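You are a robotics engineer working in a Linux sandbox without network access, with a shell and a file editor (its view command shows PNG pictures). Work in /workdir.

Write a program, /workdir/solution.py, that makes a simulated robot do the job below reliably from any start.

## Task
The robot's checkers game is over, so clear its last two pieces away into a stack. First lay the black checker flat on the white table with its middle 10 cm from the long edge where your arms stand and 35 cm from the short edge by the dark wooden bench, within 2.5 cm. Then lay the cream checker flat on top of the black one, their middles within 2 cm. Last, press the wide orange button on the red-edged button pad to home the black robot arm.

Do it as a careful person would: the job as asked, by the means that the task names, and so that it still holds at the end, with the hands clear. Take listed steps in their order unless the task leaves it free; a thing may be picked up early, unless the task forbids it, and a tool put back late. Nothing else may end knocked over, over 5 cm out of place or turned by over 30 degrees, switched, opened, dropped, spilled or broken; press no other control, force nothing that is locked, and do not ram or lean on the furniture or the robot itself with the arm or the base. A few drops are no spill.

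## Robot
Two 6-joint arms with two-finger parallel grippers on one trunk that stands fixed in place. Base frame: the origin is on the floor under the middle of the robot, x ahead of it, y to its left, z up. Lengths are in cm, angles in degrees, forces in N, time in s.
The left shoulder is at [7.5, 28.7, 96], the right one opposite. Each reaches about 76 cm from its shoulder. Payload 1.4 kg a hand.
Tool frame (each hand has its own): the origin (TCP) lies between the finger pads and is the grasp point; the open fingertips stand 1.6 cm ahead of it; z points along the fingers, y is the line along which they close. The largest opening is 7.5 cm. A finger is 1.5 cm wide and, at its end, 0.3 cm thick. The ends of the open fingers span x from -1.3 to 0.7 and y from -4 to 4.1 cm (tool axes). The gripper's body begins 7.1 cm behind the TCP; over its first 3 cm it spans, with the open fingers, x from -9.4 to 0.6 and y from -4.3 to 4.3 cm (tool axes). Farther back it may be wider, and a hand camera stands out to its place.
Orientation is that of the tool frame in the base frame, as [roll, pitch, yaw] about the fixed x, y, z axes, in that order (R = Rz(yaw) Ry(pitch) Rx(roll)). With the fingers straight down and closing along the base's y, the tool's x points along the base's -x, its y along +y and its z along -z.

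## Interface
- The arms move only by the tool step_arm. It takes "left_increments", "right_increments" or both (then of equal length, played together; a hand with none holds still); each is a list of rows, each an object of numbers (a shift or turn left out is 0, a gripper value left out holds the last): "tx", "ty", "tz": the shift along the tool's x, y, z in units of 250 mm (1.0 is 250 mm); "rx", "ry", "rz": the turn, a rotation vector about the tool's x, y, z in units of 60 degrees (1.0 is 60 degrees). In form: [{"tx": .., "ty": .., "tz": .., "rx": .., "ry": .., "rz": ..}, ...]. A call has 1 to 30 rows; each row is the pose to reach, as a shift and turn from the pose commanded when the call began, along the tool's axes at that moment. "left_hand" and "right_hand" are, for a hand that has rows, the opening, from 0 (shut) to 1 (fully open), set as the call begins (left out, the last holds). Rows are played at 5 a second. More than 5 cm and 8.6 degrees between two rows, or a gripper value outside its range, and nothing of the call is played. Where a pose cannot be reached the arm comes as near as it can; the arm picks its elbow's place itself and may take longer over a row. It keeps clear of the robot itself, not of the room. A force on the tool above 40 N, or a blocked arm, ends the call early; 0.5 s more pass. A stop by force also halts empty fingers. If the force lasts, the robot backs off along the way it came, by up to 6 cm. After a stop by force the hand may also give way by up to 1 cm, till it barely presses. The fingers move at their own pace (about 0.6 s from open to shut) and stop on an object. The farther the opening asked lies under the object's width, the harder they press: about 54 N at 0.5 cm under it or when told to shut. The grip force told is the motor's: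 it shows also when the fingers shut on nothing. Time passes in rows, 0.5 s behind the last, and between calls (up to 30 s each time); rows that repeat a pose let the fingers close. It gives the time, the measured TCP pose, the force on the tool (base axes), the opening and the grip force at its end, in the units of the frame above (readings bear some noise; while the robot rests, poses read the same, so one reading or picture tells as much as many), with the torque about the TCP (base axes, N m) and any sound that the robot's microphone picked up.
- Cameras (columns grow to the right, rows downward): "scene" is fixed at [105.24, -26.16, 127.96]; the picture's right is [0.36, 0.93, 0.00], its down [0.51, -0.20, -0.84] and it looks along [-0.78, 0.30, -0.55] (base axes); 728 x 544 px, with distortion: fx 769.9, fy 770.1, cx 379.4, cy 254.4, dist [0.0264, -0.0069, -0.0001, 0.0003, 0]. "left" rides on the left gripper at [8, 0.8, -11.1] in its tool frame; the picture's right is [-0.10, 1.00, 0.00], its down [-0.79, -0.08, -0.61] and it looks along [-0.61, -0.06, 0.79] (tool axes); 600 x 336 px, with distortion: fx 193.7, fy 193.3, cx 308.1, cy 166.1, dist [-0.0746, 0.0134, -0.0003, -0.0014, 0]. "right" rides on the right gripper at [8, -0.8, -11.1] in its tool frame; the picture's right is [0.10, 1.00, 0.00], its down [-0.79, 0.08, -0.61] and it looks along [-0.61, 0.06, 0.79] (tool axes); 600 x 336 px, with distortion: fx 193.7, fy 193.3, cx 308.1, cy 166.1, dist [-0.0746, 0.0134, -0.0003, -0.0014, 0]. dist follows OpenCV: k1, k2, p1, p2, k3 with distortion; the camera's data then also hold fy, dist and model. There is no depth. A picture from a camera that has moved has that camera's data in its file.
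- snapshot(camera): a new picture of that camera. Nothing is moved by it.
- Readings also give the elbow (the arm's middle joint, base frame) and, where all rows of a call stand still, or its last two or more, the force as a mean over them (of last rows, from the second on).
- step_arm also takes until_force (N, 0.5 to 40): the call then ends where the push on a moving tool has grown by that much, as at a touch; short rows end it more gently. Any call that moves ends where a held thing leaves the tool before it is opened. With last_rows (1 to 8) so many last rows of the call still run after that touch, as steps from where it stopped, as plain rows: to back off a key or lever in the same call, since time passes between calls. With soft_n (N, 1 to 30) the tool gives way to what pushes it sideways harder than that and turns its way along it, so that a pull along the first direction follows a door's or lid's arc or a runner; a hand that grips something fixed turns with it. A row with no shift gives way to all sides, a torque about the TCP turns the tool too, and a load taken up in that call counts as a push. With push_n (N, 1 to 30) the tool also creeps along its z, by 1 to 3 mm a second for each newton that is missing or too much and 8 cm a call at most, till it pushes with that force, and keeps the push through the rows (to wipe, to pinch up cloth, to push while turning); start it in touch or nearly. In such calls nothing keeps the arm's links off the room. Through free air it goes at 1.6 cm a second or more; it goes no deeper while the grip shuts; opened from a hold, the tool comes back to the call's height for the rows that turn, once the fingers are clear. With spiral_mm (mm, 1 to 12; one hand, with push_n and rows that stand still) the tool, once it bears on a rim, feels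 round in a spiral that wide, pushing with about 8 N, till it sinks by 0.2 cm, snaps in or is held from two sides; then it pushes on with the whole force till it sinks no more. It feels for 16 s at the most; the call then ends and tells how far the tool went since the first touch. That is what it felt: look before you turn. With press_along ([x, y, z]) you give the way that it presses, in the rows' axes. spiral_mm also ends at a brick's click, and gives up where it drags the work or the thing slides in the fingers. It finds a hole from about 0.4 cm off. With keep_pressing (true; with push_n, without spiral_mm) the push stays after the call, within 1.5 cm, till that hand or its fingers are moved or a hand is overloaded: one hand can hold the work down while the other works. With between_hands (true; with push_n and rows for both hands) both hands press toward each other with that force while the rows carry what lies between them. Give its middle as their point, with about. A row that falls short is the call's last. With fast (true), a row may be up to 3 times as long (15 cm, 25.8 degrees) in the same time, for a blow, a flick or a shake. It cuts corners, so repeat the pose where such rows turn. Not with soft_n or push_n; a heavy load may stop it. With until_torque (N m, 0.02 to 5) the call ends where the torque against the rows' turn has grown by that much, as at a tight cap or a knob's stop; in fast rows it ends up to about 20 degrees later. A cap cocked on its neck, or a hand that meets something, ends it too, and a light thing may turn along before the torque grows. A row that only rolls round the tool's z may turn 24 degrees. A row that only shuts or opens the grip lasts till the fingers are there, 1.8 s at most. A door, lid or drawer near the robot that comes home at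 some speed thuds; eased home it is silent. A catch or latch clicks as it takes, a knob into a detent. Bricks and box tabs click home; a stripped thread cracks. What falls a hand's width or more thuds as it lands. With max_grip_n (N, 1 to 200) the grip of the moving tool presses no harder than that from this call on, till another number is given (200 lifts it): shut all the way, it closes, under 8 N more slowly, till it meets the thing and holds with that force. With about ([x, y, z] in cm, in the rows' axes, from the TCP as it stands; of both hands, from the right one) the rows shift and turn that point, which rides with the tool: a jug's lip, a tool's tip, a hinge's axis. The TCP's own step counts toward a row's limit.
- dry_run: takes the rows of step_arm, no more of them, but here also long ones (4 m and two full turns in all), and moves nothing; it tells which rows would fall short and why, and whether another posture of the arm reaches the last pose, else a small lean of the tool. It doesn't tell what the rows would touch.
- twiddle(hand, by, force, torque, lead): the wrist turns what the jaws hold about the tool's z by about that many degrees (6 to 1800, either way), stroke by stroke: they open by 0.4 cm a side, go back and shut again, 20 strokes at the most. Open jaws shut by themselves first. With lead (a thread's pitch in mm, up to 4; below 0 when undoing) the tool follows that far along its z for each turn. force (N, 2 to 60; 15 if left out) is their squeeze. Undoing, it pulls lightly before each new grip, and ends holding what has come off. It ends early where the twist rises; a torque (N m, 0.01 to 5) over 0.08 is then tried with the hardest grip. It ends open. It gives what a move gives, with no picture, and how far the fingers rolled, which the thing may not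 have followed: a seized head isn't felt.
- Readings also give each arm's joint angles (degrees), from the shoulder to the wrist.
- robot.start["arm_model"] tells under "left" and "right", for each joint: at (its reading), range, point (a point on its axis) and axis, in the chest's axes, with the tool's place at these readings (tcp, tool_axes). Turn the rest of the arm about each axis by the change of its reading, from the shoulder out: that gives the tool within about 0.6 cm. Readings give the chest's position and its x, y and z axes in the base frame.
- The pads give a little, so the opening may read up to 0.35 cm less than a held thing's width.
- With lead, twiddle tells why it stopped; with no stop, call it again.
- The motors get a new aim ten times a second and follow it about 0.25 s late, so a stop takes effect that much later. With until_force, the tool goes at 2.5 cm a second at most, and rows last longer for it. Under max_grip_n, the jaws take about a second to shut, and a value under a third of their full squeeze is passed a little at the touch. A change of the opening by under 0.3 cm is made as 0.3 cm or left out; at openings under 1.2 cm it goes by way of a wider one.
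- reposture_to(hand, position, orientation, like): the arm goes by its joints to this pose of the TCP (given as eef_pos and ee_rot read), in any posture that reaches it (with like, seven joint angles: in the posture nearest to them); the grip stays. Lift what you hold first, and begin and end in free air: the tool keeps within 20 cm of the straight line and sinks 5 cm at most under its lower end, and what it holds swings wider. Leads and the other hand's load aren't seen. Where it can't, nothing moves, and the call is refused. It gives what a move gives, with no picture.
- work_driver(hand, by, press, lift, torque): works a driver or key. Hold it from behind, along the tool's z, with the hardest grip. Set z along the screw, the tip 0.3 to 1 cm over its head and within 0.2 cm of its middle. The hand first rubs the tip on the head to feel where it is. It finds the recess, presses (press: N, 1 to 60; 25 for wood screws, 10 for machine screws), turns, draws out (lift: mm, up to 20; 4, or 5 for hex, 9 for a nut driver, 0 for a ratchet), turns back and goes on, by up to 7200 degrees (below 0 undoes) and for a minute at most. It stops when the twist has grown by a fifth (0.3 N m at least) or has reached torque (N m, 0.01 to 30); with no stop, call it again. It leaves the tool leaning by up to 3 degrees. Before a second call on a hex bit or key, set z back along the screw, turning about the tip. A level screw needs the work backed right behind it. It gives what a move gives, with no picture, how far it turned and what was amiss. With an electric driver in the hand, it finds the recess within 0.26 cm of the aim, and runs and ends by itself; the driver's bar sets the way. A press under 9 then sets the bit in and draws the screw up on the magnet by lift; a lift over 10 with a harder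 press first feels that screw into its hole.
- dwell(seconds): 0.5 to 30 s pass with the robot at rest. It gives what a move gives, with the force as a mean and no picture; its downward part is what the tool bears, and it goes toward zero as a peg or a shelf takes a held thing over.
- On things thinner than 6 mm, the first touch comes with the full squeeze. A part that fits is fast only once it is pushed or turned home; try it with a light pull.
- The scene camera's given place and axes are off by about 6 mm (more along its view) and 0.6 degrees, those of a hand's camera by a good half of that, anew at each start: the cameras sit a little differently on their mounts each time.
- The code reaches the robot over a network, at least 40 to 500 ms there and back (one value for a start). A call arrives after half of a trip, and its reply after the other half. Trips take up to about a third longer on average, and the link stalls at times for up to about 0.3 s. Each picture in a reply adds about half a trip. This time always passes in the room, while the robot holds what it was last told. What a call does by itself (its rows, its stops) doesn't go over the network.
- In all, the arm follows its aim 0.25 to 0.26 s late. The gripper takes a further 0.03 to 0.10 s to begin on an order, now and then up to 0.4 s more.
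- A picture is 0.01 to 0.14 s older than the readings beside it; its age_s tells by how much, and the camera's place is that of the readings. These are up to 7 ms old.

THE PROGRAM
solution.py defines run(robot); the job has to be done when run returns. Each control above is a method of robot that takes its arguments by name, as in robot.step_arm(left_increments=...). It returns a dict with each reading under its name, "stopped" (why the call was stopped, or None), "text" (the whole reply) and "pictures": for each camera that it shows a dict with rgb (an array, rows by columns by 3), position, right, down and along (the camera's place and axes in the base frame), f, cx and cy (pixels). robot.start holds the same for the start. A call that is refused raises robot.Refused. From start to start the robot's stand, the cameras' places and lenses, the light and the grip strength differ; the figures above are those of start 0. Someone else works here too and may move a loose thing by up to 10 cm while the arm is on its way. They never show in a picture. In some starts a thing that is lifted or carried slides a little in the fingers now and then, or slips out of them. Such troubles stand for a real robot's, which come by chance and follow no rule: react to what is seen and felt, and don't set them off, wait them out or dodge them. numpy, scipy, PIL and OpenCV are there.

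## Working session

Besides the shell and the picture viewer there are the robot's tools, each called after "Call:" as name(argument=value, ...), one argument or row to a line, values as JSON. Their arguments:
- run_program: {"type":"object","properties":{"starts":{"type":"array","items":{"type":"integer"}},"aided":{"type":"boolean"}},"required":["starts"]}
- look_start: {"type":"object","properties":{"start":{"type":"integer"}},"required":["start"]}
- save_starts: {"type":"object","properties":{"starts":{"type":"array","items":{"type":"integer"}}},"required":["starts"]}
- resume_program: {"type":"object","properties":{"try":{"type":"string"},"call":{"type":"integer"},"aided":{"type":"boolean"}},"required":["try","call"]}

Start 0 reads:
time: 0.0
left_eef_pos: [26.0, 8.05, 100.78]
left_ee_rot: [-179.6, -0.1, 179.8]
left_force: [-0.3, 0.0, 0.1]
left_ft_torque: [-0.03, 0.0, 0.02]
left_grip_width: 7.5
left_gripper_force: 0.1
left_joint angles: [41.8, 12.4, 0.0, 84.5, 82.9, 89.6, 41.6]
left_elbow: [11.71, 24.91, 121.8]
right_eef_pos: [34.04, -19.93, 93.29]
right_ee_rot: [179.5, 0.2, -180.0]
right_force: [-0.6, 0.1, -0.3]
right_ft_torque: [0.01, 0.0, 0.0]
right_grip_width: 7.5
right_gripper_force: 0.0
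right_joint angles: [17.0, 15.3, 0.0, 97.9, 66.5, 89.6, 17.0]
right_elbow: [14.59, -27.39, 121.51]
chest position: [-0.0, 0.0, 96.01]
chest axes: [[1.0, 0.0, 0.0], [0.0, 1.0, 0.0], [0.0, 0.0, 1.0]]
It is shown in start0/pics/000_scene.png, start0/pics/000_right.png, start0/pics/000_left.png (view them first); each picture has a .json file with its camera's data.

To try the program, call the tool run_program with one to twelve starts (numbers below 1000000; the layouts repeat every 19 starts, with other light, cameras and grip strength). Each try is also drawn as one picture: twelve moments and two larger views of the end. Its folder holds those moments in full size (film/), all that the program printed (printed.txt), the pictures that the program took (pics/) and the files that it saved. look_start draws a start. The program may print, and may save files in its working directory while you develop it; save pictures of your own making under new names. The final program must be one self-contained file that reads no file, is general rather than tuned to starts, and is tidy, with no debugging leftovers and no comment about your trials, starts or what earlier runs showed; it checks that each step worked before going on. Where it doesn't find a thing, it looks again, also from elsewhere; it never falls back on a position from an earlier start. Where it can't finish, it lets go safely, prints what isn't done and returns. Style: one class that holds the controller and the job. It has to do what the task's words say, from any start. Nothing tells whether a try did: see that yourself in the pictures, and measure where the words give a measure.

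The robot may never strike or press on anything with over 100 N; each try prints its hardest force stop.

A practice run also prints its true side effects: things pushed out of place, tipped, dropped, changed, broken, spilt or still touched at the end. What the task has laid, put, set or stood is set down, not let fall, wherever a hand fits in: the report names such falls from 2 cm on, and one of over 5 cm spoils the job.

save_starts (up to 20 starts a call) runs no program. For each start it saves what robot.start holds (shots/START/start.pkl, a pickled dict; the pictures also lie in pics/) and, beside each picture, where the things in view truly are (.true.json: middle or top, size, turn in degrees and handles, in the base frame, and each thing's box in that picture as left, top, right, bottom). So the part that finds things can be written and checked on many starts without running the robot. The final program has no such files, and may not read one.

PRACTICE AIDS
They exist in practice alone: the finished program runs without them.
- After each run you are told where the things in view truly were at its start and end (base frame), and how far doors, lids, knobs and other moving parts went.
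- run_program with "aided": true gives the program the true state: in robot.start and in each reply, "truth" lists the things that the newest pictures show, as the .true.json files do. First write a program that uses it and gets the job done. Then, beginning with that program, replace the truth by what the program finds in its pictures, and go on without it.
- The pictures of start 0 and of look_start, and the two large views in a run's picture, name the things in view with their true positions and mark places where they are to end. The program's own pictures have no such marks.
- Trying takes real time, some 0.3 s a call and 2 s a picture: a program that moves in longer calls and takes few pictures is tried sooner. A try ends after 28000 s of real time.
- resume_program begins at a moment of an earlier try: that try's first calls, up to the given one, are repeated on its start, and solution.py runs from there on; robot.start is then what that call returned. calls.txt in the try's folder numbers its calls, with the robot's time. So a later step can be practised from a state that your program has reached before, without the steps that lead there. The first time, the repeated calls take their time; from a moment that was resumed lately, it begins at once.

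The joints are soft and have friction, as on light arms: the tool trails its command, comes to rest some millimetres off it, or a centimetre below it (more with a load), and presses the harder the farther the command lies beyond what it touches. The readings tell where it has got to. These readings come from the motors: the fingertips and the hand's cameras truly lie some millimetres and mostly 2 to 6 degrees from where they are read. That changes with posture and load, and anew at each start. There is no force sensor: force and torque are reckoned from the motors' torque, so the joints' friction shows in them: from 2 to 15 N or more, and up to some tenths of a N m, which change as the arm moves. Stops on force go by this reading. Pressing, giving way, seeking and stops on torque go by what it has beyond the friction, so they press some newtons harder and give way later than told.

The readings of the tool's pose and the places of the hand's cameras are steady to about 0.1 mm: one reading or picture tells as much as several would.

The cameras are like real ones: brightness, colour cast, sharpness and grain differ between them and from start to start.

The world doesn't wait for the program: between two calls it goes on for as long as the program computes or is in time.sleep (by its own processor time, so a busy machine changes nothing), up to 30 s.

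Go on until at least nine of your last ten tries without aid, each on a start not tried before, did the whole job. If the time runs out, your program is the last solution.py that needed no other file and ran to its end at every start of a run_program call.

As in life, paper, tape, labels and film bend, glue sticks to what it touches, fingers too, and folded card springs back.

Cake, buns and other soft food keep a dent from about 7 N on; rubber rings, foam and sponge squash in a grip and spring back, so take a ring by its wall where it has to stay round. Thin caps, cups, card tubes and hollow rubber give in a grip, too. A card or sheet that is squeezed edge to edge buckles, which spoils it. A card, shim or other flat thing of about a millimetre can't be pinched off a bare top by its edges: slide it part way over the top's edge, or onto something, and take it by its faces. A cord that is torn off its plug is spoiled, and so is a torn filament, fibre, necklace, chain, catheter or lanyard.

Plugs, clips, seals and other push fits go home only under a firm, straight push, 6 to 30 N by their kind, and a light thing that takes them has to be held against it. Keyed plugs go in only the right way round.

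```bash
cd /workdir; ls -laR . | head -60; cat start0/pics/*.json; nproc; python3 -c "import cv2, scipy, numpy; print(cv2.__version__, scipy.__version__, numpy.__version__)"
```

```text
.:
total 16
drwxr-xr-x  4 agent agent 4096 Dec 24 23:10 .
drwxr-xr-x 22 root  root  4096 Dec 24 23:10 ..
drwxr-xr-x  2 agent agent 4096 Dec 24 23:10 pics
drwxr-xr-x  3 agent agent 4096 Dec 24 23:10 start0

./pics:
total 8
drwxr-xr-x 2 agent agent 4096 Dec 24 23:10 .
drwxr-xr-x 4 agent agent 4096 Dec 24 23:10 ..

./start0:
total 12
drwxr-xr-x 3 agent agent 4096 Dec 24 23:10 .
drwxr-xr-x 4 agent agent 4096 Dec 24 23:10 ..
drwxr-xr-x 2 agent agent 4096 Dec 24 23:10 pics

./start0/pics:
total 992
drwxr-xr-x 2 agent agent   4096 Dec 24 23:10 .
drwxr-xr-x 3 agent agent   4096 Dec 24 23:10 ..
-rw-r--r-- 1 agent agent    277 Jan  1  1970 000_left.json
-rw-r--r-- 1 agent agent 285855 Jan  1  1970 000_left.png
-rw-r--r-- 1 agent agent    275 Jan  1  1970 000_right.json
-rw-r--r-- 1 agent agent 229712 Jan  1  1970 000_right.png
-rw-r--r-- 1 agent agent    274 Jan  1  1970 000_scene.json
-rw-r--r-- 1 agent agent 474639 Jan  1  1970 000_scene.png
{"position": [17.99, 8.94, 111.88], "right": [0.1008, 0.9948, -0.0073], "down": [0.7876, -0.0754, 0.6116], "along": [0.6079, -0.0674, -0.7911], "f": 193.7, "cx": 308.1, "cy": 166.1, "fy": 193.3, "dist": [-0.0746, 0.0134, -0.0003, -0.0014, 0], "model": "radial", "age_s": 0.047}{"position": [26.04, -20.75, 104.34], "right": [-0.0979, 0.9952, 0.009], "down": [0.7849, 0.0716, 0.6154], "along": [0.6118, 0.0674, -0.7882], "f": 193.7, "cx": 308.1, "cy": 166.1, "fy": 193.3, "dist": [-0.0746, 0.0134, -0.0003, -0.0014, 0], "model": "radial", "age_s": 0.03}{"position": [105.24, -26.16, 127.96], "right": [0.362, 0.9322, 0.0], "down": [0.5115, -0.1986, -0.836], "along":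 [-0.7793, 0.3026, -0.5487], "f": 769.9, "cx": 379.4, "cy": 254.4, "fy": 770.1, "dist": [0.0264, -0.0069, -0.0001, 0.0003, 0], "model": "radial", "age_s": 0.106}2
4.12.0 1.16.1 2.3.5
```

View /workdir/start0/pics/000_scene.png

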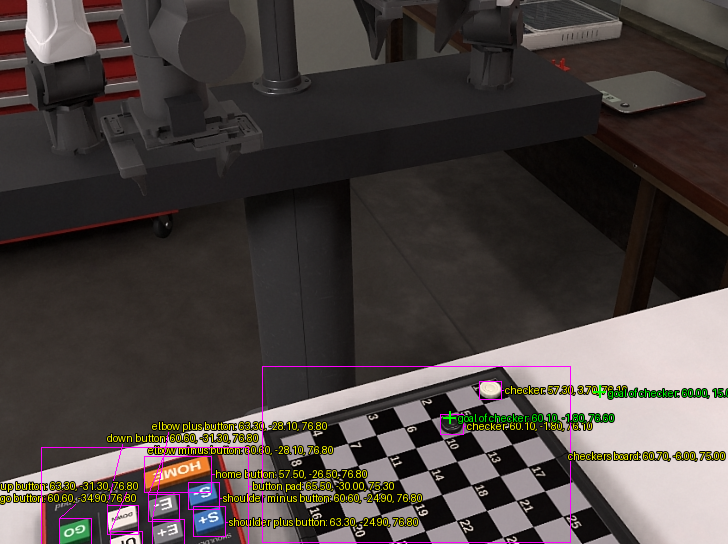

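View /workdir/start0/pics/000_right.png

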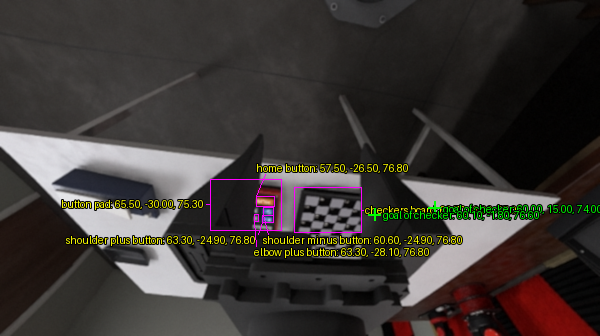

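View /workdir/start0/pics/000_left.png

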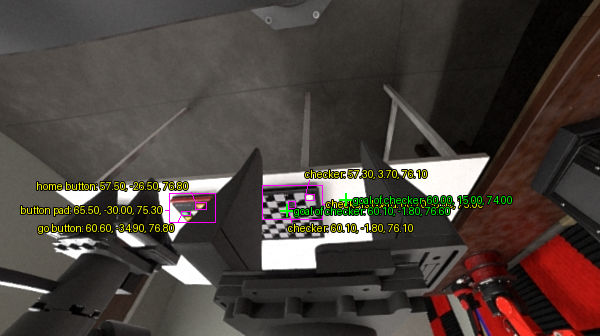

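Call:
save_starts(
  starts=[0,1,2,3,4,5,6,7,8,9,10,11,12,13,14,15,16,17,18],
)

```text
shots/0: start.pkl, pics/000_scene.true.json, pics/000_right.true.json, pics/000_left.true.json
shots/1: start.pkl, pics/000_scene.true.json, pics/000_right.true.json, pics/000_left.true.json
shots/2: start.pkl, pics/000_scene.true.json, pics/000_right.true.json, pics/000_left.true.json
shots/3: start.pkl, pics/000_scene.true.json, pics/000_right.true.json, pics/000_left.true.json
shots/4: start.pkl, pics/000_scene.true.json, pics/000_right.true.json, pics/000_left.true.json
shots/5: start.pkl, pics/000_scene.true.json, pics/000_right.true.json, pics/000_left.true.json
shots/6: start.pkl, pics/000_scene.true.json, pics/000_right.true.json, pics/000_left.true.json
shots/7: start.pkl, pics/000_scene.true.json, pics/000_right.true.json, pics/000_left.true.json
shots/8: start.pkl, pics/000_scene.true.json, pics/000_right.true.json, pics/000_left.true.json
shots/9: start.pkl, pics/000_scene.true.json, pics/000_right.true.json, pics/000_left.true.json
shots/10: start.pkl, pics/000_scene.true.json, pics/000_right.true.json, pics/000_left.true.json
shots/11: start.pkl, pics/000_scene.true.json, pics/000_right.true.json, pics/000_left.true.json
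shots/12: start.pkl, pics/000_scene.true.json, pics/000_right.true.json, pics/000_left.true.json
shots/13: start.pkl, pics/000_scene.true.json, pics/000_right.true.json, pics/000_left.true.json
shots/14: start.pkl, pics/000_scene.true.json, pics/000_right.true.json, pics/000_left.true.json
shots/15: start.pkl, pics/000_scene.true.json, pics/000_right.true.json, pics/000_left.true.json
shots/16: start.pkl, pics/000_scene.true.json, pics/000_right.true.json, pics/000_left.true.json
shots/17: start.pkl, pics/000_scene.true.json, pics/000_right.true.json, pics/000_left.true.json
shots/18: start.pkl, pics/000_scene.true.json, pics/000_right.true.json, pics/000_left.true.json
```

```bash
cd /workdir; ls -R shots/0; cat shots/0/pics/000_scene.true.json; echo; cat shots/0/pics/000_left.true.json; echo; python3 -c "
import pickle
s=pickle.load(open('shots/0/start.pkl','rb'))
for k,v in s.items():
    if k=='pictures':
        for c,p in v.items():
            print(c,{kk:(vv if kk!='rgb' else vv.shape) for kk,vv in p.items()})
    else: print(k,':',v)
"
```

```text
shots/0:
pics
start.pkl

shots/0/pics:
000_left.json
000_left.png
000_left.true.json
000_right.json
000_right.png
000_right.true.json
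000_scene.json
000_scene.png
000_scene.true.json
{"time_s": 0.0, "things": [{"name": "checker", "centre": [60.1, -1.8, 76.1], "size": [2.1, 2.1, 0.6], "yaw": 0.0, "tilt": 0, "foot_top_z": [75.8, 76.3], "box": [440, 414, 463, 434]}, {"name": "white table", "top": [90.3, -14.0, 74.0], "size": [78.6, 126.0], "yaw": 0.0}, {"name": "checker", "centre": [57.3, 3.7, 76.1], "size": [2.1, 2.1, 0.6], "yaw": 0.0, "tilt": 0, "foot_top_z": [75.8, 76.3], "box": [479, 381, 501, 399]}, {"name": "home button", "centre": [57.5, -26.5, 76.8], "handles": [[57.5, -26.5, 77.1]], "moves": "slides", "axis": [0.0, 0.0, -1.0], "now": -0.0, "shut_open": [0.0, 0.2], "box": [144, 456, 211, 492]}, {"name": "shoulder minus button", "centre": [60.6, -24.9, 76.8], "handles": [[60.6, -24.9, 77.1]], "moves": "slides", "axis": [0.0, 0.0, -1.0], "now": -0.0, "shut_open": [0.0, 0.2], "box": [188, 482, 219, 509]}, {"name": "elbow minus button", "centre": [60.6, -28.1, 76.8], "handles": [[60.6, -28.1, 77.1]], "moves": "slides", "axis": [0.0, 0.0, -1.0], "now": -0.0, "shut_open": [0.0, 0.2], "box": [148, 494, 179, 521]}, {"name": "down button", "centre": [60.6, -31.3, 76.8], "handles": [[60.6, -31.3, 77.1]], "moves": "slides", "axis": [0.0, 0.0, -1.0], "now": -0.0, "shut_open": [0.0, 0.2], "box": [107, 505, 138, 534]}, {"name": "shoulder plus button", "centre": [63.3, -24.9, 76.8], "handles": [[63.3, -24.9, 77.1]], "moves": "slides", "axis": [0.0, 0.0, -1.0], "now": -0.0, "shut_open": [0.0, 0.2], "box": [193, 506, 225, 536]}, {"name": "elbow plus button", "centre": [63.3, -28.1, 76.8], "handles": [[63.3, -28.1, 77.1]], "moves": "slides", "axis": [0.0, 0.0, -1.0], "now": -0.0, "shut_open": [0.0, 0.2], "box": [152, 519, 184, 547]}, {"name": "go button", "centre": [60.6, -34.9, 76.8], "handles": [[60.6, -34.9, 77.1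]], "moves": "slides", "axis": [0.0, 0.0, -1.0], "now": -0.0, "shut_open": [0.0, 0.2], "box": [59, 518, 91, 548]}, {"name": "checkers board", "centre": [60.7, -6.0, 75.0], "size": [12.4, 25.0, 2.0], "yaw": 0.0, "tilt": 0, "foot_top_z": [74.0, 76.0], "box": [262, 366, 570, 542]}, {"name": "up button", "centre": [63.3, -31.3, 76.8], "handles": [[63.3, -31.3, 77.1]], "moves": "slides", "axis": [0.0, 0.0, -1.0], "now": -0.0, "shut_open": [0.0, 0.2], "box": [110, 531, 142, 548]}, {"name": "button pad", "centre": [65.5, -30.0, 75.3], "size": [15.0, 20.5, 2.6], "yaw": -90.0, "tilt": 0, "foot_top_z": [74.0, 76.6], "box": [41, 447, 248, 548]}]}
{"time_s": 0.0, "things": [{"name": "checker", "centre": [60.1, -1.8, 76.1], "size": [2.1, 2.1, 0.6], "yaw": 0.0, "tilt": 0, "foot_top_z": [75.8, 76.3], "box": [288, 201, 295, 208]}, {"name": "white table", "top": [90.3, -14.0, 74.0], "size": [78.6, 126.0], "yaw": 0.0}, {"name": "checker", "centre": [57.3, 3.7, 76.1], "size": [2.1, 2.1, 0.6], "yaw": 0.0, "tilt": 0, "foot_top_z": [75.8, 76.3], "box": [305, 194, 314, 200]}, {"name": "home button", "centre": [57.5, -26.5, 76.8], "handles": [[57.5, -26.5, 77.1]], "moves": "slides", "axis": [0.0, 0.0, -1.0], "now": -0.0, "shut_open": [0.0, 0.2], "box": [195, 202, 206, 209]}, {"name": "shoulder minus button", "centre": [60.6, -24.9, 76.8], "handles": [[60.6, -24.9, 77.1]], "moves": "slides", "axis": [0.0, 0.0, -1.0], "now": -0.0, "shut_open": [0.0, 0.2]}, {"name": "elbow minus button", "centre": [60.6, -28.1, 76.8], "handles": [[60.6, -28.1, 77.1]], "moves": "slides", "axis": [0.0, 0.0, -1.0], "now": -0.0, "shut_open": [0.0, 0.2]}, {"name": "down button", "centre": [60.6, -31.3, 76.8], "handles": [[60.6, -31.3, 77.1]], "moves": "slides", "axis": [0.0, 0.0, -1.0], "now": -0.0, "shut_open": [0.0,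 0.2]}, {"name": "shoulder plus button", "centre": [63.3, -24.9, 76.8], "handles": [[63.3, -24.9, 77.1]], "moves": "slides", "axis": [0.0, 0.0, -1.0], "now": -0.0, "shut_open": [0.0, 0.2]}, {"name": "elbow plus button", "centre": [63.3, -28.1, 76.8], "handles": [[63.3, -28.1, 77.1]], "moves": "slides", "axis": [0.0, 0.0, -1.0], "now": -0.0, "shut_open": [0.0, 0.2]}, {"name": "go button", "centre": [60.6, -34.9, 76.8], "handles": [[60.6, -34.9, 77.1]], "moves": "slides", "axis": [0.0, 0.0, -1.0], "now": -0.0, "shut_open": [0.0, 0.2], "box": [181, 211, 190, 215]}, {"name": "checkers board", "centre": [60.7, -6.0, 75.0], "size": [12.4, 25.0, 2.0], "yaw": 0.0, "tilt": 0, "foot_top_z": [74.0, 76.0], "box": [262, 185, 322, 219]}, {"name": "up button", "centre": [63.3, -31.3, 76.8], "handles": [[63.3, -31.3, 77.1]], "moves": "slides", "axis": [0.0, 0.0, -1.0], "now": -0.0, "shut_open": [0.0, 0.2]}, {"name": "button pad", "centre": [65.5, -30.0, 75.3], "size": [15.0, 20.5, 2.6], "yaw": -90.0, "tilt": 0, "foot_top_z": [74.0, 76.6], "box": [169, 193, 215, 222]}]}
stopped : None
text : time: 0.0
left_eef_pos: [26.0, 8.05, 100.78]
left_ee_rot: [-179.6, -0.1, 179.8]
left_force: [-0.3, 0.0, 0.1]
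left_ft_torque: [-0.03, 0.0, 0.02]
left_grip_width: 7.5
left_gripper_force: 0.1
left_joint angles: [41.8, 12.4, 0.0, 84.5, 82.9, 89.6, 41.6]
left_elbow: [11.71, 24.91, 121.8]
right_eef_pos: [34.04, -19.93, 93.29]
right_ee_rot: [179.5, 0.2, -180.0]
right_force: [-0.6, 0.1, -0.3]
right_ft_torque: [0.01, 0.0, 0.0]
right_grip_width: 7.5
right_gripper_force: 0.0
right_joint angles: [17.0, 15.3, 0.0, 97.9, 66.5, 89.6, 17.0]
right_elbow: [14.59, -27.39, 121.51]
chest position: [-0.0, 0.0, 96.01]
chest axes: [[1.0, 0.0, 0.0], [0.0, 1.0, 0.0], [0.0, 0.0, 1.0]]
time : 0.0
left_eef_pos : [26.0, 8.05, 100.78]
left_ee_rot : [-179.6, -0.1, 179.8]
left_force : [-0.3, 0.0, 0.1]
left_ft_torque : [-0.03, 0.0, 0.02]
left_grip_width : 7.5
left_gripper_force : 0.1
left_joint angles : [41.8, 12.4, 0.0, 84.5, 82.9, 89.6, 41.6]
left_elbow : [11.71, 24.91, 121.8]
right_eef_pos : [34.04, -19.93, 93.29]
right_ee_rot : [179.5, 0.2, -180.0]
right_force : [-0.6, 0.1, -0.3]
right_ft_torque : [0.01, 0.0, 0.0]
right_grip_width : 7.5
right_gripper_force : 0.0
right_joint angles : [17.0, 15.3, 0.0, 97.9, 66.5, 89.6, 17.0]
right_elbow : [14.59, -27.39, 121.51]
chest position : [-0.0, 0.0, 96.01]
chest axes : [[1.0, 0.0, 0.0], [0.0, 1.0, 0.0], [0.0, 0.0, 1.0]]
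scene {'position': array([105.24, -26.16, 127.96]), 'right': array([0.362 , 0.9322, 0.    ]), 'down': array([ 0.5115, -0.1986, -0.836 ]), 'along': array([-0.7793,  0.3026, -0.5487]), 'f': 769.9, 'cx': 379.4, 'cy': 254.4, 'fy': 770.1, 'dist': array([ 0.0264, -0.0069, -0.0001,  0.0003,  0.    ]), 'model': 'radial', 'age_s': 0.106, 'rgb': (544, 728, 3)}
right {'position': array([ 26.04, -20.75, 104.34]), 'right': array([-0.0979,  0.9952,  0.009 ]), 'down': array([0.7849, 0.0716, 0.6154]), 'along': array([ 0.6118,  0.0674, -0.7882]), 'f': 193.7, 'cx': 308.1, 'cy': 166.1, 'fy': 193.3, 'dist': array([-0.0746,  0.0134, -0.0003, -0.0014,  0.    ]), 'model': 'radial', 'age_s': 0.03, 'rgb': (336, 600, 3)}
left {'position': array([ 17.99,   8.94, 111.88]), 'right': array([ 0.1008,  0.9948, -0.0073]), 'down': array([ 0.7876, -0.0754,  0.6116]), 'along': array([ 0.6079, -0.0674, -0.7911]), 'f': 193.7, 'cx': 308.1, 'cy': 166.1, 'fy': 193.3, 'dist': array([-0.0746,  0.0134, -0.0003, -0.0014,  0.    ]), 'model': 'radial', 'age_s': 0.047, 'rgb': (336, 600, 3)}
arm_model : {'left': {'at': [41.81, 12.43, 0.0, 84.46, 82.89, 89.6, 41.6], 'range': [[-148.0, 173.0], [-88.0, 118.0], [0.0, 0.0], [2.0, 175.0], [-88.0, 88.0], [2.0, 178.0], [-118.0, 118.0]], 'point': [[6.0, 30.0, -4.09], [7.49, 28.66, 0.0], [7.49, 28.66, 0.0], [11.73, 24.88, 25.78], [30.39, 8.18, 28.8], [33.36, 5.53, 21.41], [30.41, 8.14, 17.87]], 'axis': [[0.0, 0.0, -1.0], [0.6666, 0.7454, 0.0], [0.0, 0.0, 0.0], [0.6666, 0.7454, 0.0], [0.6666, 0.7454, 0.0], [0.7454, -0.6666, 0.0039], [0.0018, 0.0078, 1.0]], 'slides': [False, False, False, False, False, False, False], 'tcp': [25.99, 8.05, 4.78], 'tool_axes': [[-1.0, 0.0037, 0.0017], [0.0037, 1.0, -0.0078], [-0.0018, -0.0078, -1.0]]}, 'right': {'at': [17.02, 15.28, 0.0, 97.86, 66.55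, 89.56, 17.01], 'range': [[-148.0, 173.0], [-88.0, 118.0], [0.0, 0.0], [2.0, 175.0], [-88.0, 88.0], [2.0, 178.0], [-118.0, 118.0]], 'point': [[6.0, -30.0, -4.09], [7.91, -29.41, 0.0], [7.91, -29.41, 0.0], [14.56, -27.37, 25.47], [38.36, -20.09, 21.35], [42.18, -18.92, 13.98], [38.41, -20.05, 10.42]], 'axis': [[0.0, 0.0, 1.0], [-0.2928, 0.9562, 0.0], [0.0, 0.0, 0.0], [-0.2928, 0.9562, 0.0], [-0.2928, 0.9562, 0.0], [-0.9562, -0.2928, -0.0054], [0.0029, 0.0089, -1.0]], 'slides': [False, False, False, False, False, False, False], 'tcp': [34.05, -19.93, -2.69], 'tool_axes': [[-1.0, -0.0002, -0.0029], [-0.0002, 1.0, 0.0089], [0.0029, 0.0089, -1.0]]}}
```

```bash
cd /workdir; mkdir -p work; python3 -c "
import pickle, numpy as np
from PIL import Image, ImageDraw
for part,(a,b) in enumerate([(0,6),(6,12),(12,19)]):
    W=Image.new('RGB',(728*3,544*3 if b-a>6 else 544*2))
    for i,n in enumerate(range(a,b)):
        s=pickle.load(open(f'shots/{n}/start.pkl','rb'))
        im=Image.fromarray(np.asarray(s['pictures']['scene']['rgb']).astype('uint8'))
        ImageDraw.Draw(im).text((5,5),str(n),fill='yellow')
        W.paste(im,((i%3)*728,(i//3)*544))
    W.save(f'work/m{part}.png')
"
```

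```text
(no output)
```

View /workdir/work/m0.png

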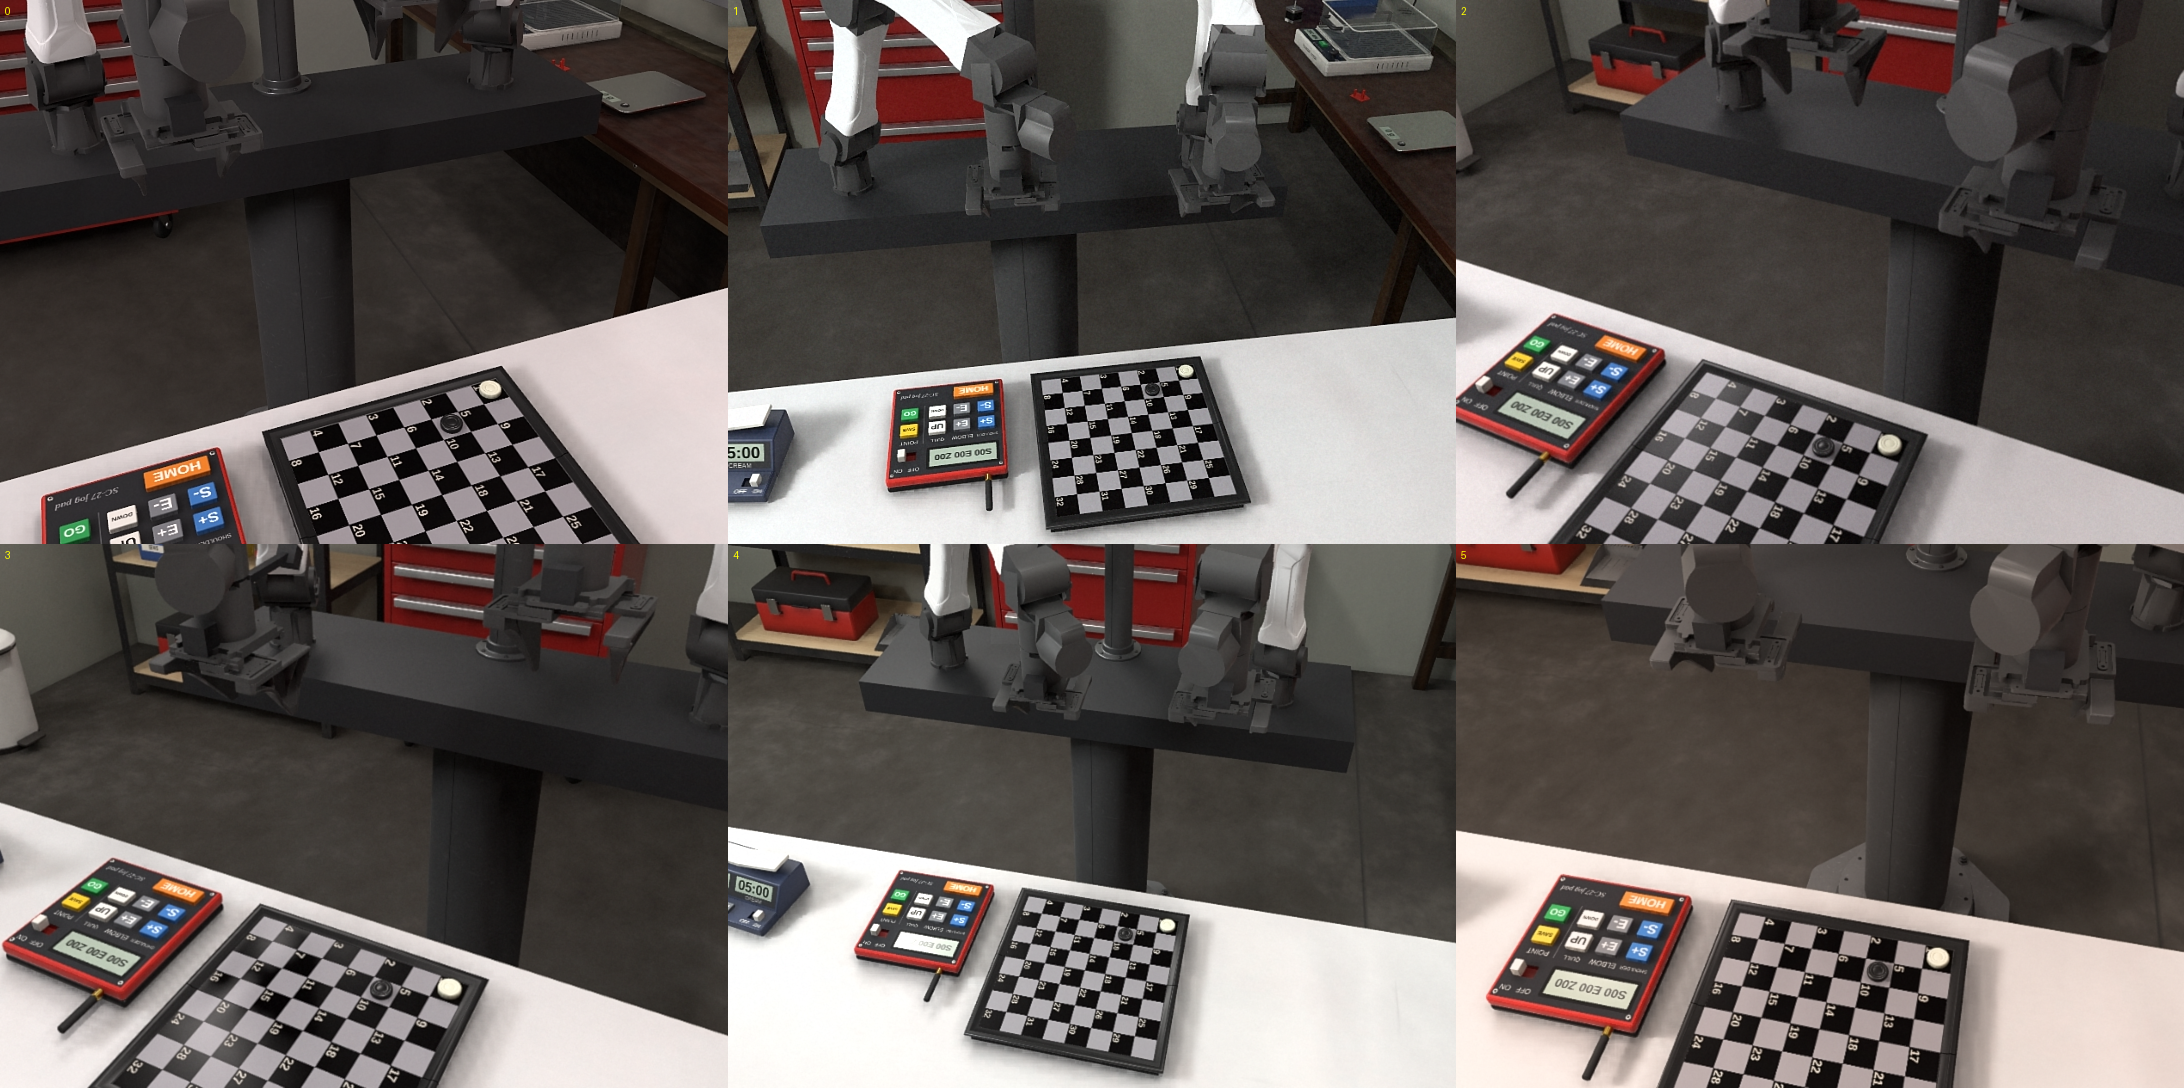

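```bash
cd /workdir; python3 -c "
import pickle, json, numpy as np
for n in range(19):
    s=pickle.load(open(f'shots/{n}/start.pkl','rb'))
    th={}
    for c in ['scene','left','right']:
        for t in json.load(open(f'shots/{n}/pics/000_{c}.true.json'))['things']:
            key=t['name']+(str(t['centre']) if t['name']=='checker' else '')
            th[key]=t
    print(n, 'L',s['left_eef_pos'],s['left_ee_rot'],'R',s['right_eef_pos'],s['right_ee_rot'], 'cam',s['pictures']['scene']['position'],s['pictures']['scene']['along'], s['chest position'])
    for k,t in th.items():
        if 'button' in k and k not in('home button','button pad'): continue
        print('    ',t['name'],t.get('centre',t.get('top')),t.get('size'),t.get('yaw'))
"
```

```text
0 L [26.0, 8.05, 100.78] [-179.6, -0.1, 179.8] R [34.04, -19.93, 93.29] [179.5, 0.2, -180.0] cam [105.24 -26.16 127.96] [-0.7793  0.3026 -0.5487] [-0.0, 0.0, 96.01]
     checker [60.1, -1.8, 76.1] [2.1, 2.1, 0.6] 0.0
     white table [90.3, -14.0, 74.0] [78.6, 126.0] 0.0
     checker [57.3, 3.7, 76.1] [2.1, 2.1, 0.6] 0.0
     home button [57.5, -26.5, 76.8] None None
     checkers board [60.7, -6.0, 75.0] [12.4, 25.0, 2.0] 0.0
     button pad [65.5, -30.0, 75.3] [15.0, 20.5, 2.6] -90.0
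1 L [30.7, 24.68, 93.23] [-179.8, -0.2, -179.9] R [26.99, -3.29, 93.35] [179.4, -0.1, -179.8] cam [122.98  -5.18 156.75] [-0.7736  0.1273 -0.6207] [-0.01, -0.02, 96.0]
     checker [50.1, 13.2, 76.1] [2.1, 2.1, 0.6] 0.0
     checker [47.3, 18.7, 76.1] [2.1, 2.1, 0.6] 0.0
     home button [47.5, -11.5, 76.8] None None
     checkers board [50.7, 9.0, 75.0] [12.4, 25.0, 2.0] 0.0
     button pad [55.5, -15.0, 75.3] [15.0, 20.5, 2.6] -90.0
     checkers board folding half [63.4, 9.0, 75.4] None None
2 L [35.44, 17.09, 93.32] [-179.7, -0.2, 179.9] R [25.88, -8.36, 100.36] [179.8, -0.2, -180.0] cam [ 92.39  23.33 132.13] [-0.7357 -0.3306 -0.5911] [-0.0, -0.0, 95.99]
     checker [50.1, 3.2, 76.1] [2.1, 2.1, 0.6] 0.0
     white table [80.3, -9.0, 74.0] [78.6, 126.0] 0.0
     checker [47.3, 8.7, 76.1] [2.1, 2.1, 0.6] 0.0
     home button [47.5, -21.5, 76.8] None None
     checkers board [50.7, -1.0, 75.0] [12.4, 25.0, 2.0] 0.0
     checkers board folding half [63.4, -1.0, 75.4] None None
     button pad [55.5, -25.0, 75.3] [15.0, 20.5, 2.6] -90.0
3 L [29.14, 16.57, 99.48] [179.7, 0.3, -180.0] R [36.69, -14.32, 93.37] [179.4, 0.2, -179.8] cam [ 99.68  29.41 126.91] [-0.7679 -0.36   -0.5298] [0.0, 0.01, 96.01]
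     checker [55.1, 8.2, 76.1] [2.1, 2.1, 0.6] 0.0
     white table [85.3, -4.0, 74.0] [78.6, 126.0] 0.0
     checker [52.3, 13.7, 76.1] [2.1, 2.1, 0.6] 0.0
     home button [52.5, -16.5, 76.8] None None
     button pad [60.5, -20.0, 75.3] [15.0, 20.5, 2.6] -90.0
     checkers board [55.7, 4.0, 75.0] [12.4, 25.0, 2.0] 0.0
     checkers board folding half [68.4, 4.0, 75.4] None None
4 L [32.86, 22.13, 98.76] [179.6, 0.4, -179.8] R [27.15, -3.37, 93.3] [-180.0, 0.3, -179.8] cam [123.16  24.93 161.1 ] [-0.7411 -0.1597 -0.6521] [0.02, -0.0, 95.99]
     checker [55.1, 13.2, 76.1] [2.1, 2.1, 0.6] 0.0
     white table [85.3, 1.0, 74.0] [78.6, 126.0] 0.0
     checker [52.3, 18.7, 76.1] [2.1, 2.1, 0.6] 0.0
     home button [52.5, -11.5, 76.8] None None
     checkers board [55.7, 9.0, 75.0] [12.4, 25.0, 2.0] 0.0
     button pad [60.5, -15.0, 75.3] [15.0, 20.5, 2.6] -90.0
     checkers board folding half [68.4, 9.0, 75.4] None None
5 L [37.05, 13.9, 93.41] [179.9, 0.5, -180.0] R [36.33, -15.42, 93.33] [179.5, 0.1, 179.9] cam [100.04   8.91 140.28] [-0.693  -0.1453 -0.7062] [-0.0, 0.0, 96.0]
     checker [60.1, 3.2, 76.1] [2.1, 2.1, 0.6] 0.0
     checker [57.3, 8.7, 76.1] [2.1, 2.1, 0.6] 0.0
     home button [57.5, -21.5, 76.8] None None
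     checkers board [60.7, -1.0, 75.0] [12.4, 25.0, 2.0] 0.0
     button pad [65.5, -25.0, 75.3] [15.0, 20.5, 2.6] -90.0
     checkers board folding half [73.4, -1.0, 75.4] None None
6 L [30.6, 13.05, 99.8] [-179.5, 0.0, 179.9] R [31.6, -10.41, 93.39] [179.4, 0.1, -179.8] cam [ 97.2   23.49 139.51] [-0.6686 -0.2863 -0.6863] [-0.02, 0.02, 96.02]
     checker [60.1, 8.2, 76.1] [2.1, 2.1, 0.6] 0.0
     white table [90.3, -4.0, 74.0] [78.6, 126.0] 0.0
     checker [57.3, 13.7, 76.1] [2.1, 2.1, 0.6] 0.0
     home button [57.5, -16.5, 76.8] None None
     checkers board [60.7, 4.0, 75.0] [12.4, 25.0, 2.0] 0.0
     button pad [65.5, -20.0, 75.3] [15.0, 20.5, 2.6] -90.0
7 L [25.52, 9.95, 101.08] [179.8, 0.3, 179.8] R [29.89, -14.78, 97.3] [179.5, 0.2, -180.0] cam [ 88.93 -19.11 141.62] [-0.6775  0.1971 -0.7086] [-0.0, 0.0, 96.0]
     checker [50.1, -1.8, 76.1] [2.1, 2.1, 0.6] 0.0
     white table [80.3, -14.0, 74.0] [78.6, 126.0] 0.0
     checker [47.3, 3.7, 76.1] [2.1, 2.1, 0.6] 0.0
     home button [47.5, -26.5, 76.8] None None
     checkers board [50.7, -6.0, 75.0] [12.4, 25.0, 2.0] 0.0
     button pad [55.5, -30.0, 75.3] [15.0, 20.5, 2.6] -90.0
     checkers board folding half [63.4, -6.0, 75.4] None None
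8 L [31.7, 10.08, 93.38] [-179.6, -0.1, 179.8] R [38.08, -22.45, 95.48] [179.6, 0.2, -180.0] cam [ 82.21  23.38 148.64] [-0.4685 -0.409  -0.7831] [-0.01, 0.01, 96.0]
     checker [60.1, -6.8, 76.1] [2.1, 2.1, 0.6] 0.0
     white table [90.3, -19.0, 74.0] [78.6, 126.0] 0.0
     checker [57.3, -1.3, 76.1] [2.1, 2.1, 0.6] 0.0
     home button [57.5, -31.5, 76.8] None None
     checkers board [60.7, -11.0, 75.0] [12.4, 25.0, 2.0] 0.0
     button pad [65.5, -35.0, 75.3] [15.0, 20.5, 2.6] -90.0
     checkers board folding half [73.4, -11.0, 75.4] None None
9 L [29.28, 16.03, 99.8] [-179.4, 0.2, -180.0] R [31.74, -10.09, 93.36] [179.4, 0.1, -179.9] cam [ 98.39  -6.28 129.01] [-0.8163  0.1545 -0.5565] [-0.0, 0.01, 95.99]
     checker [50.1, 8.2, 76.1] [2.1, 2.1, 0.6] 0.0
     white table [80.3, -4.0, 74.0] [78.6, 126.0] 0.0
     checker [47.3, 13.7, 76.1] [2.1, 2.1, 0.6] 0.0
     home button [47.5, -16.5, 76.8] None None
     button pad [55.5, -20.0, 75.3] [15.0, 20.5, 2.6] -90.0
     checkers board [50.7, 4.0, 75.0] [12.4, 25.0, 2.0] 0.0
     checkers board folding half [63.4, 4.0, 75.4] None None
10 L [35.91, 15.97, 93.3] [179.4, -0.5, 180.0] R [29.02, -16.55, 98.6] [179.6, 0.2, 180.0] cam [ 85.75 -54.59 128.13] [-0.5178  0.6261 -0.583 ] [-0.01, -0.03, 96.0]
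     checker [60.1, -1.8, 76.1] [2.1, 2.1, 0.6] 0.0
     checker [57.3, 3.7, 76.1] [2.1, 2.1, 0.6] 0.0
     home button [57.5, -26.5, 76.8] None None
     checkers board [60.7, -6.0, 75.0] [12.4, 25.0, 2.0] 0.0
     button pad [65.5, -30.0, 75.3] [15.0, 20.5, 2.6] -90.0
11 L [30.41, 24.93, 97.51] [-179.6, -0.2, 179.9] R [27.23, -3.4, 93.32] [179.8, 0.6, -179.8] cam [ 91.72  23.35 137.99] [-0.7272 -0.2123 -0.6528] [0.0, -0.01, 96.01]
     checker [50.1, 13.2, 76.1] [2.1, 2.1, 0.6] 0.0
     checker [47.3, 18.7, 76.1] [2.1, 2.1, 0.6] 0.0
     home button [47.5, -11.5, 76.8] None None
     checkers board [50.7, 9.0, 75.0] [12.4, 25.0, 2.0] 0.0
     button pad [55.5, -15.0, 75.3] [15.0, 20.5, 2.6] -90.0
     checkers board folding half [63.4, 9.0, 75.4] None None
12 L [37.66, 17.94, 93.55] [179.6, -0.1, 179.8] R [25.37, -9.95, 101.74] [179.5, 0.0, -179.9] cam [ 94.94 -15.42 132.73] [-0.7618  0.2141 -0.6114] [-0.0, 0.02, 95.99]
     checker [50.1, 3.2, 76.1] [2.1, 2.1, 0.6] 0.0
     white table [80.3, -9.0, 74.0] [78.6, 126.0] 0.0
     checker [47.3, 8.7, 76.1] [2.1, 2.1, 0.6] 0.0
     home button [47.5, -21.5, 76.8] None None
     checkers board [50.7, -1.0, 75.0] [12.4, 25.0, 2.0] 0.0
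     checkers board folding half [63.4, -1.0, 75.4] None None
     button pad [55.5, -25.0, 75.3] [15.0, 20.5, 2.6] -90.0
13 L [28.9, 17.01, 98.83] [179.9, 0.4, 180.0] R [30.91, -12.56, 96.47] [179.7, 0.0, 179.9] cam [ 83.18  31.07 144.47] [-0.5144 -0.3503 -0.7828] [-0.01, -0.0, 96.02]
     checker [55.1, 8.2, 76.1] [2.1, 2.1, 0.6] 0.0
     white table [85.3, -4.0, 74.0] [78.6, 126.0] 0.0
     checker [52.3, 13.7, 76.1] [2.1, 2.1, 0.6] 0.0
     home button [52.5, -16.5, 76.8] None None
     button pad [60.5, -20.0, 75.3] [15.0, 20.5, 2.6] -90.0
     checkers board [55.7, 4.0, 75.0] [12.4, 25.0, 2.0] 0.0
14 L [31.69, 22.98, 96.73] [-179.8, -1.0, -180.0] R [27.03, -4.0, 93.31] [179.9, 0.2, -179.8] cam [ 94.76  22.57 140.18] [-0.7033 -0.2033 -0.6812] [-0.0, -0.02, 96.0]
     checker [55.1, 13.2, 76.1] [2.1, 2.1, 0.6] 0.0
     white table [85.3, 1.0, 74.0] [78.6, 126.0] 0.0
     checker [52.3, 18.7, 76.1] [2.1, 2.1, 0.6] 0.0
     home button [52.5, -11.5, 76.8] None None
     checkers board [55.7, 9.0, 75.0] [12.4, 25.0, 2.0] 0.0
     button pad [60.5, -15.0, 75.3] [15.0, 20.5, 2.6] -90.0
     checkers board folding half [68.4, 9.0, 75.4] None None
15 L [34.64, 18.81, 96.01] [-179.9, -0.1, 180.0] R [31.42, -10.76, 97.66] [179.5, -0.2, -179.7] cam [107.66   7.86 130.01] [-0.8168 -0.1269 -0.5627] [0.02, -0.01, 96.0]
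     checker [60.1, 3.2, 76.1] [2.1, 2.1, 0.6] 0.0
     checker [57.3, 8.7, 76.1] [2.1, 2.1, 0.6] 0.0
     home button [57.5, -21.5, 76.8] None None
     checkers board [60.7, -1.0, 75.0] [12.4, 25.0, 2.0] 0.0
     button pad [65.5, -25.0, 75.3] [15.0, 20.5, 2.6] -90.0
16 L [34.52, 19.36, 93.32] [179.8, 0.4, 179.9] R [30.93, -12.32, 99.27] [179.5, 0.0, -179.8] cam [106.49  16.12 130.41] [-0.7945 -0.1747 -0.5815] [-0.01, -0.01, 95.99]
     checker [60.1, 8.2, 76.1] [2.1, 2.1, 0.6] 0.0
     white table [90.3, -4.0, 74.0] [78.6, 126.0] 0.0
     checker [57.3, 13.7, 76.1] [2.1, 2.1, 0.6] 0.0
     home button [57.5, -16.5, 76.8] None None
     checkers board [60.7, 4.0, 75.0] [12.4, 25.0, 2.0] 0.0
     button pad [65.5, -20.0, 75.3] [15.0, 20.5, 2.6] -90.0
17 L [31.3, 11.73, 98.05] [179.9, 0.4, 179.8] R [36.32, -15.28, 93.35] [179.5, 0.1, -179.8] cam [ 56.17 -48.63 147.12] [-0.2722  0.5482 -0.7908] [-0.01, -0.0, 95.99]
     checker [50.1, -1.8, 76.1] [2.1, 2.1, 0.6] 0.0
     white table [80.3, -14.0, 74.0] [78.6, 126.0] 0.0
     checker [47.3, 3.7, 76.1] [2.1, 2.1, 0.6] 0.0
     home button [47.5, -26.5, 76.8] None None
     checkers board [50.7, -6.0, 75.0] [12.4, 25.0, 2.0] 0.0
     button pad [55.5, -30.0, 75.3] [15.0, 20.5, 2.6] -90.0
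     checkers board folding half [63.4, -6.0, 75.4] None None
18 L [32.5, 7.2, 93.38] [-179.4, -0.2, 179.9] R [33.6, -20.54, 96.24] [179.7, -0.1, -180.0] cam [ 99.94   2.95 142.3 ] [-0.6946 -0.1801 -0.6965] [-0.01, -0.01, 96.0]
     checker [60.1, -6.8, 76.1] [2.1, 2.1, 0.6] 0.0
     checker [57.3, -1.3, 76.1] [2.1, 2.1, 0.6] 0.0
     home button [57.5, -31.5, 76.8] None None
     checkers board [60.7, -11.0, 75.0] [12.4, 25.0, 2.0] 0.0
     button pad [65.5, -35.0, 75.3] [15.0, 20.5, 2.6] -90.0
```

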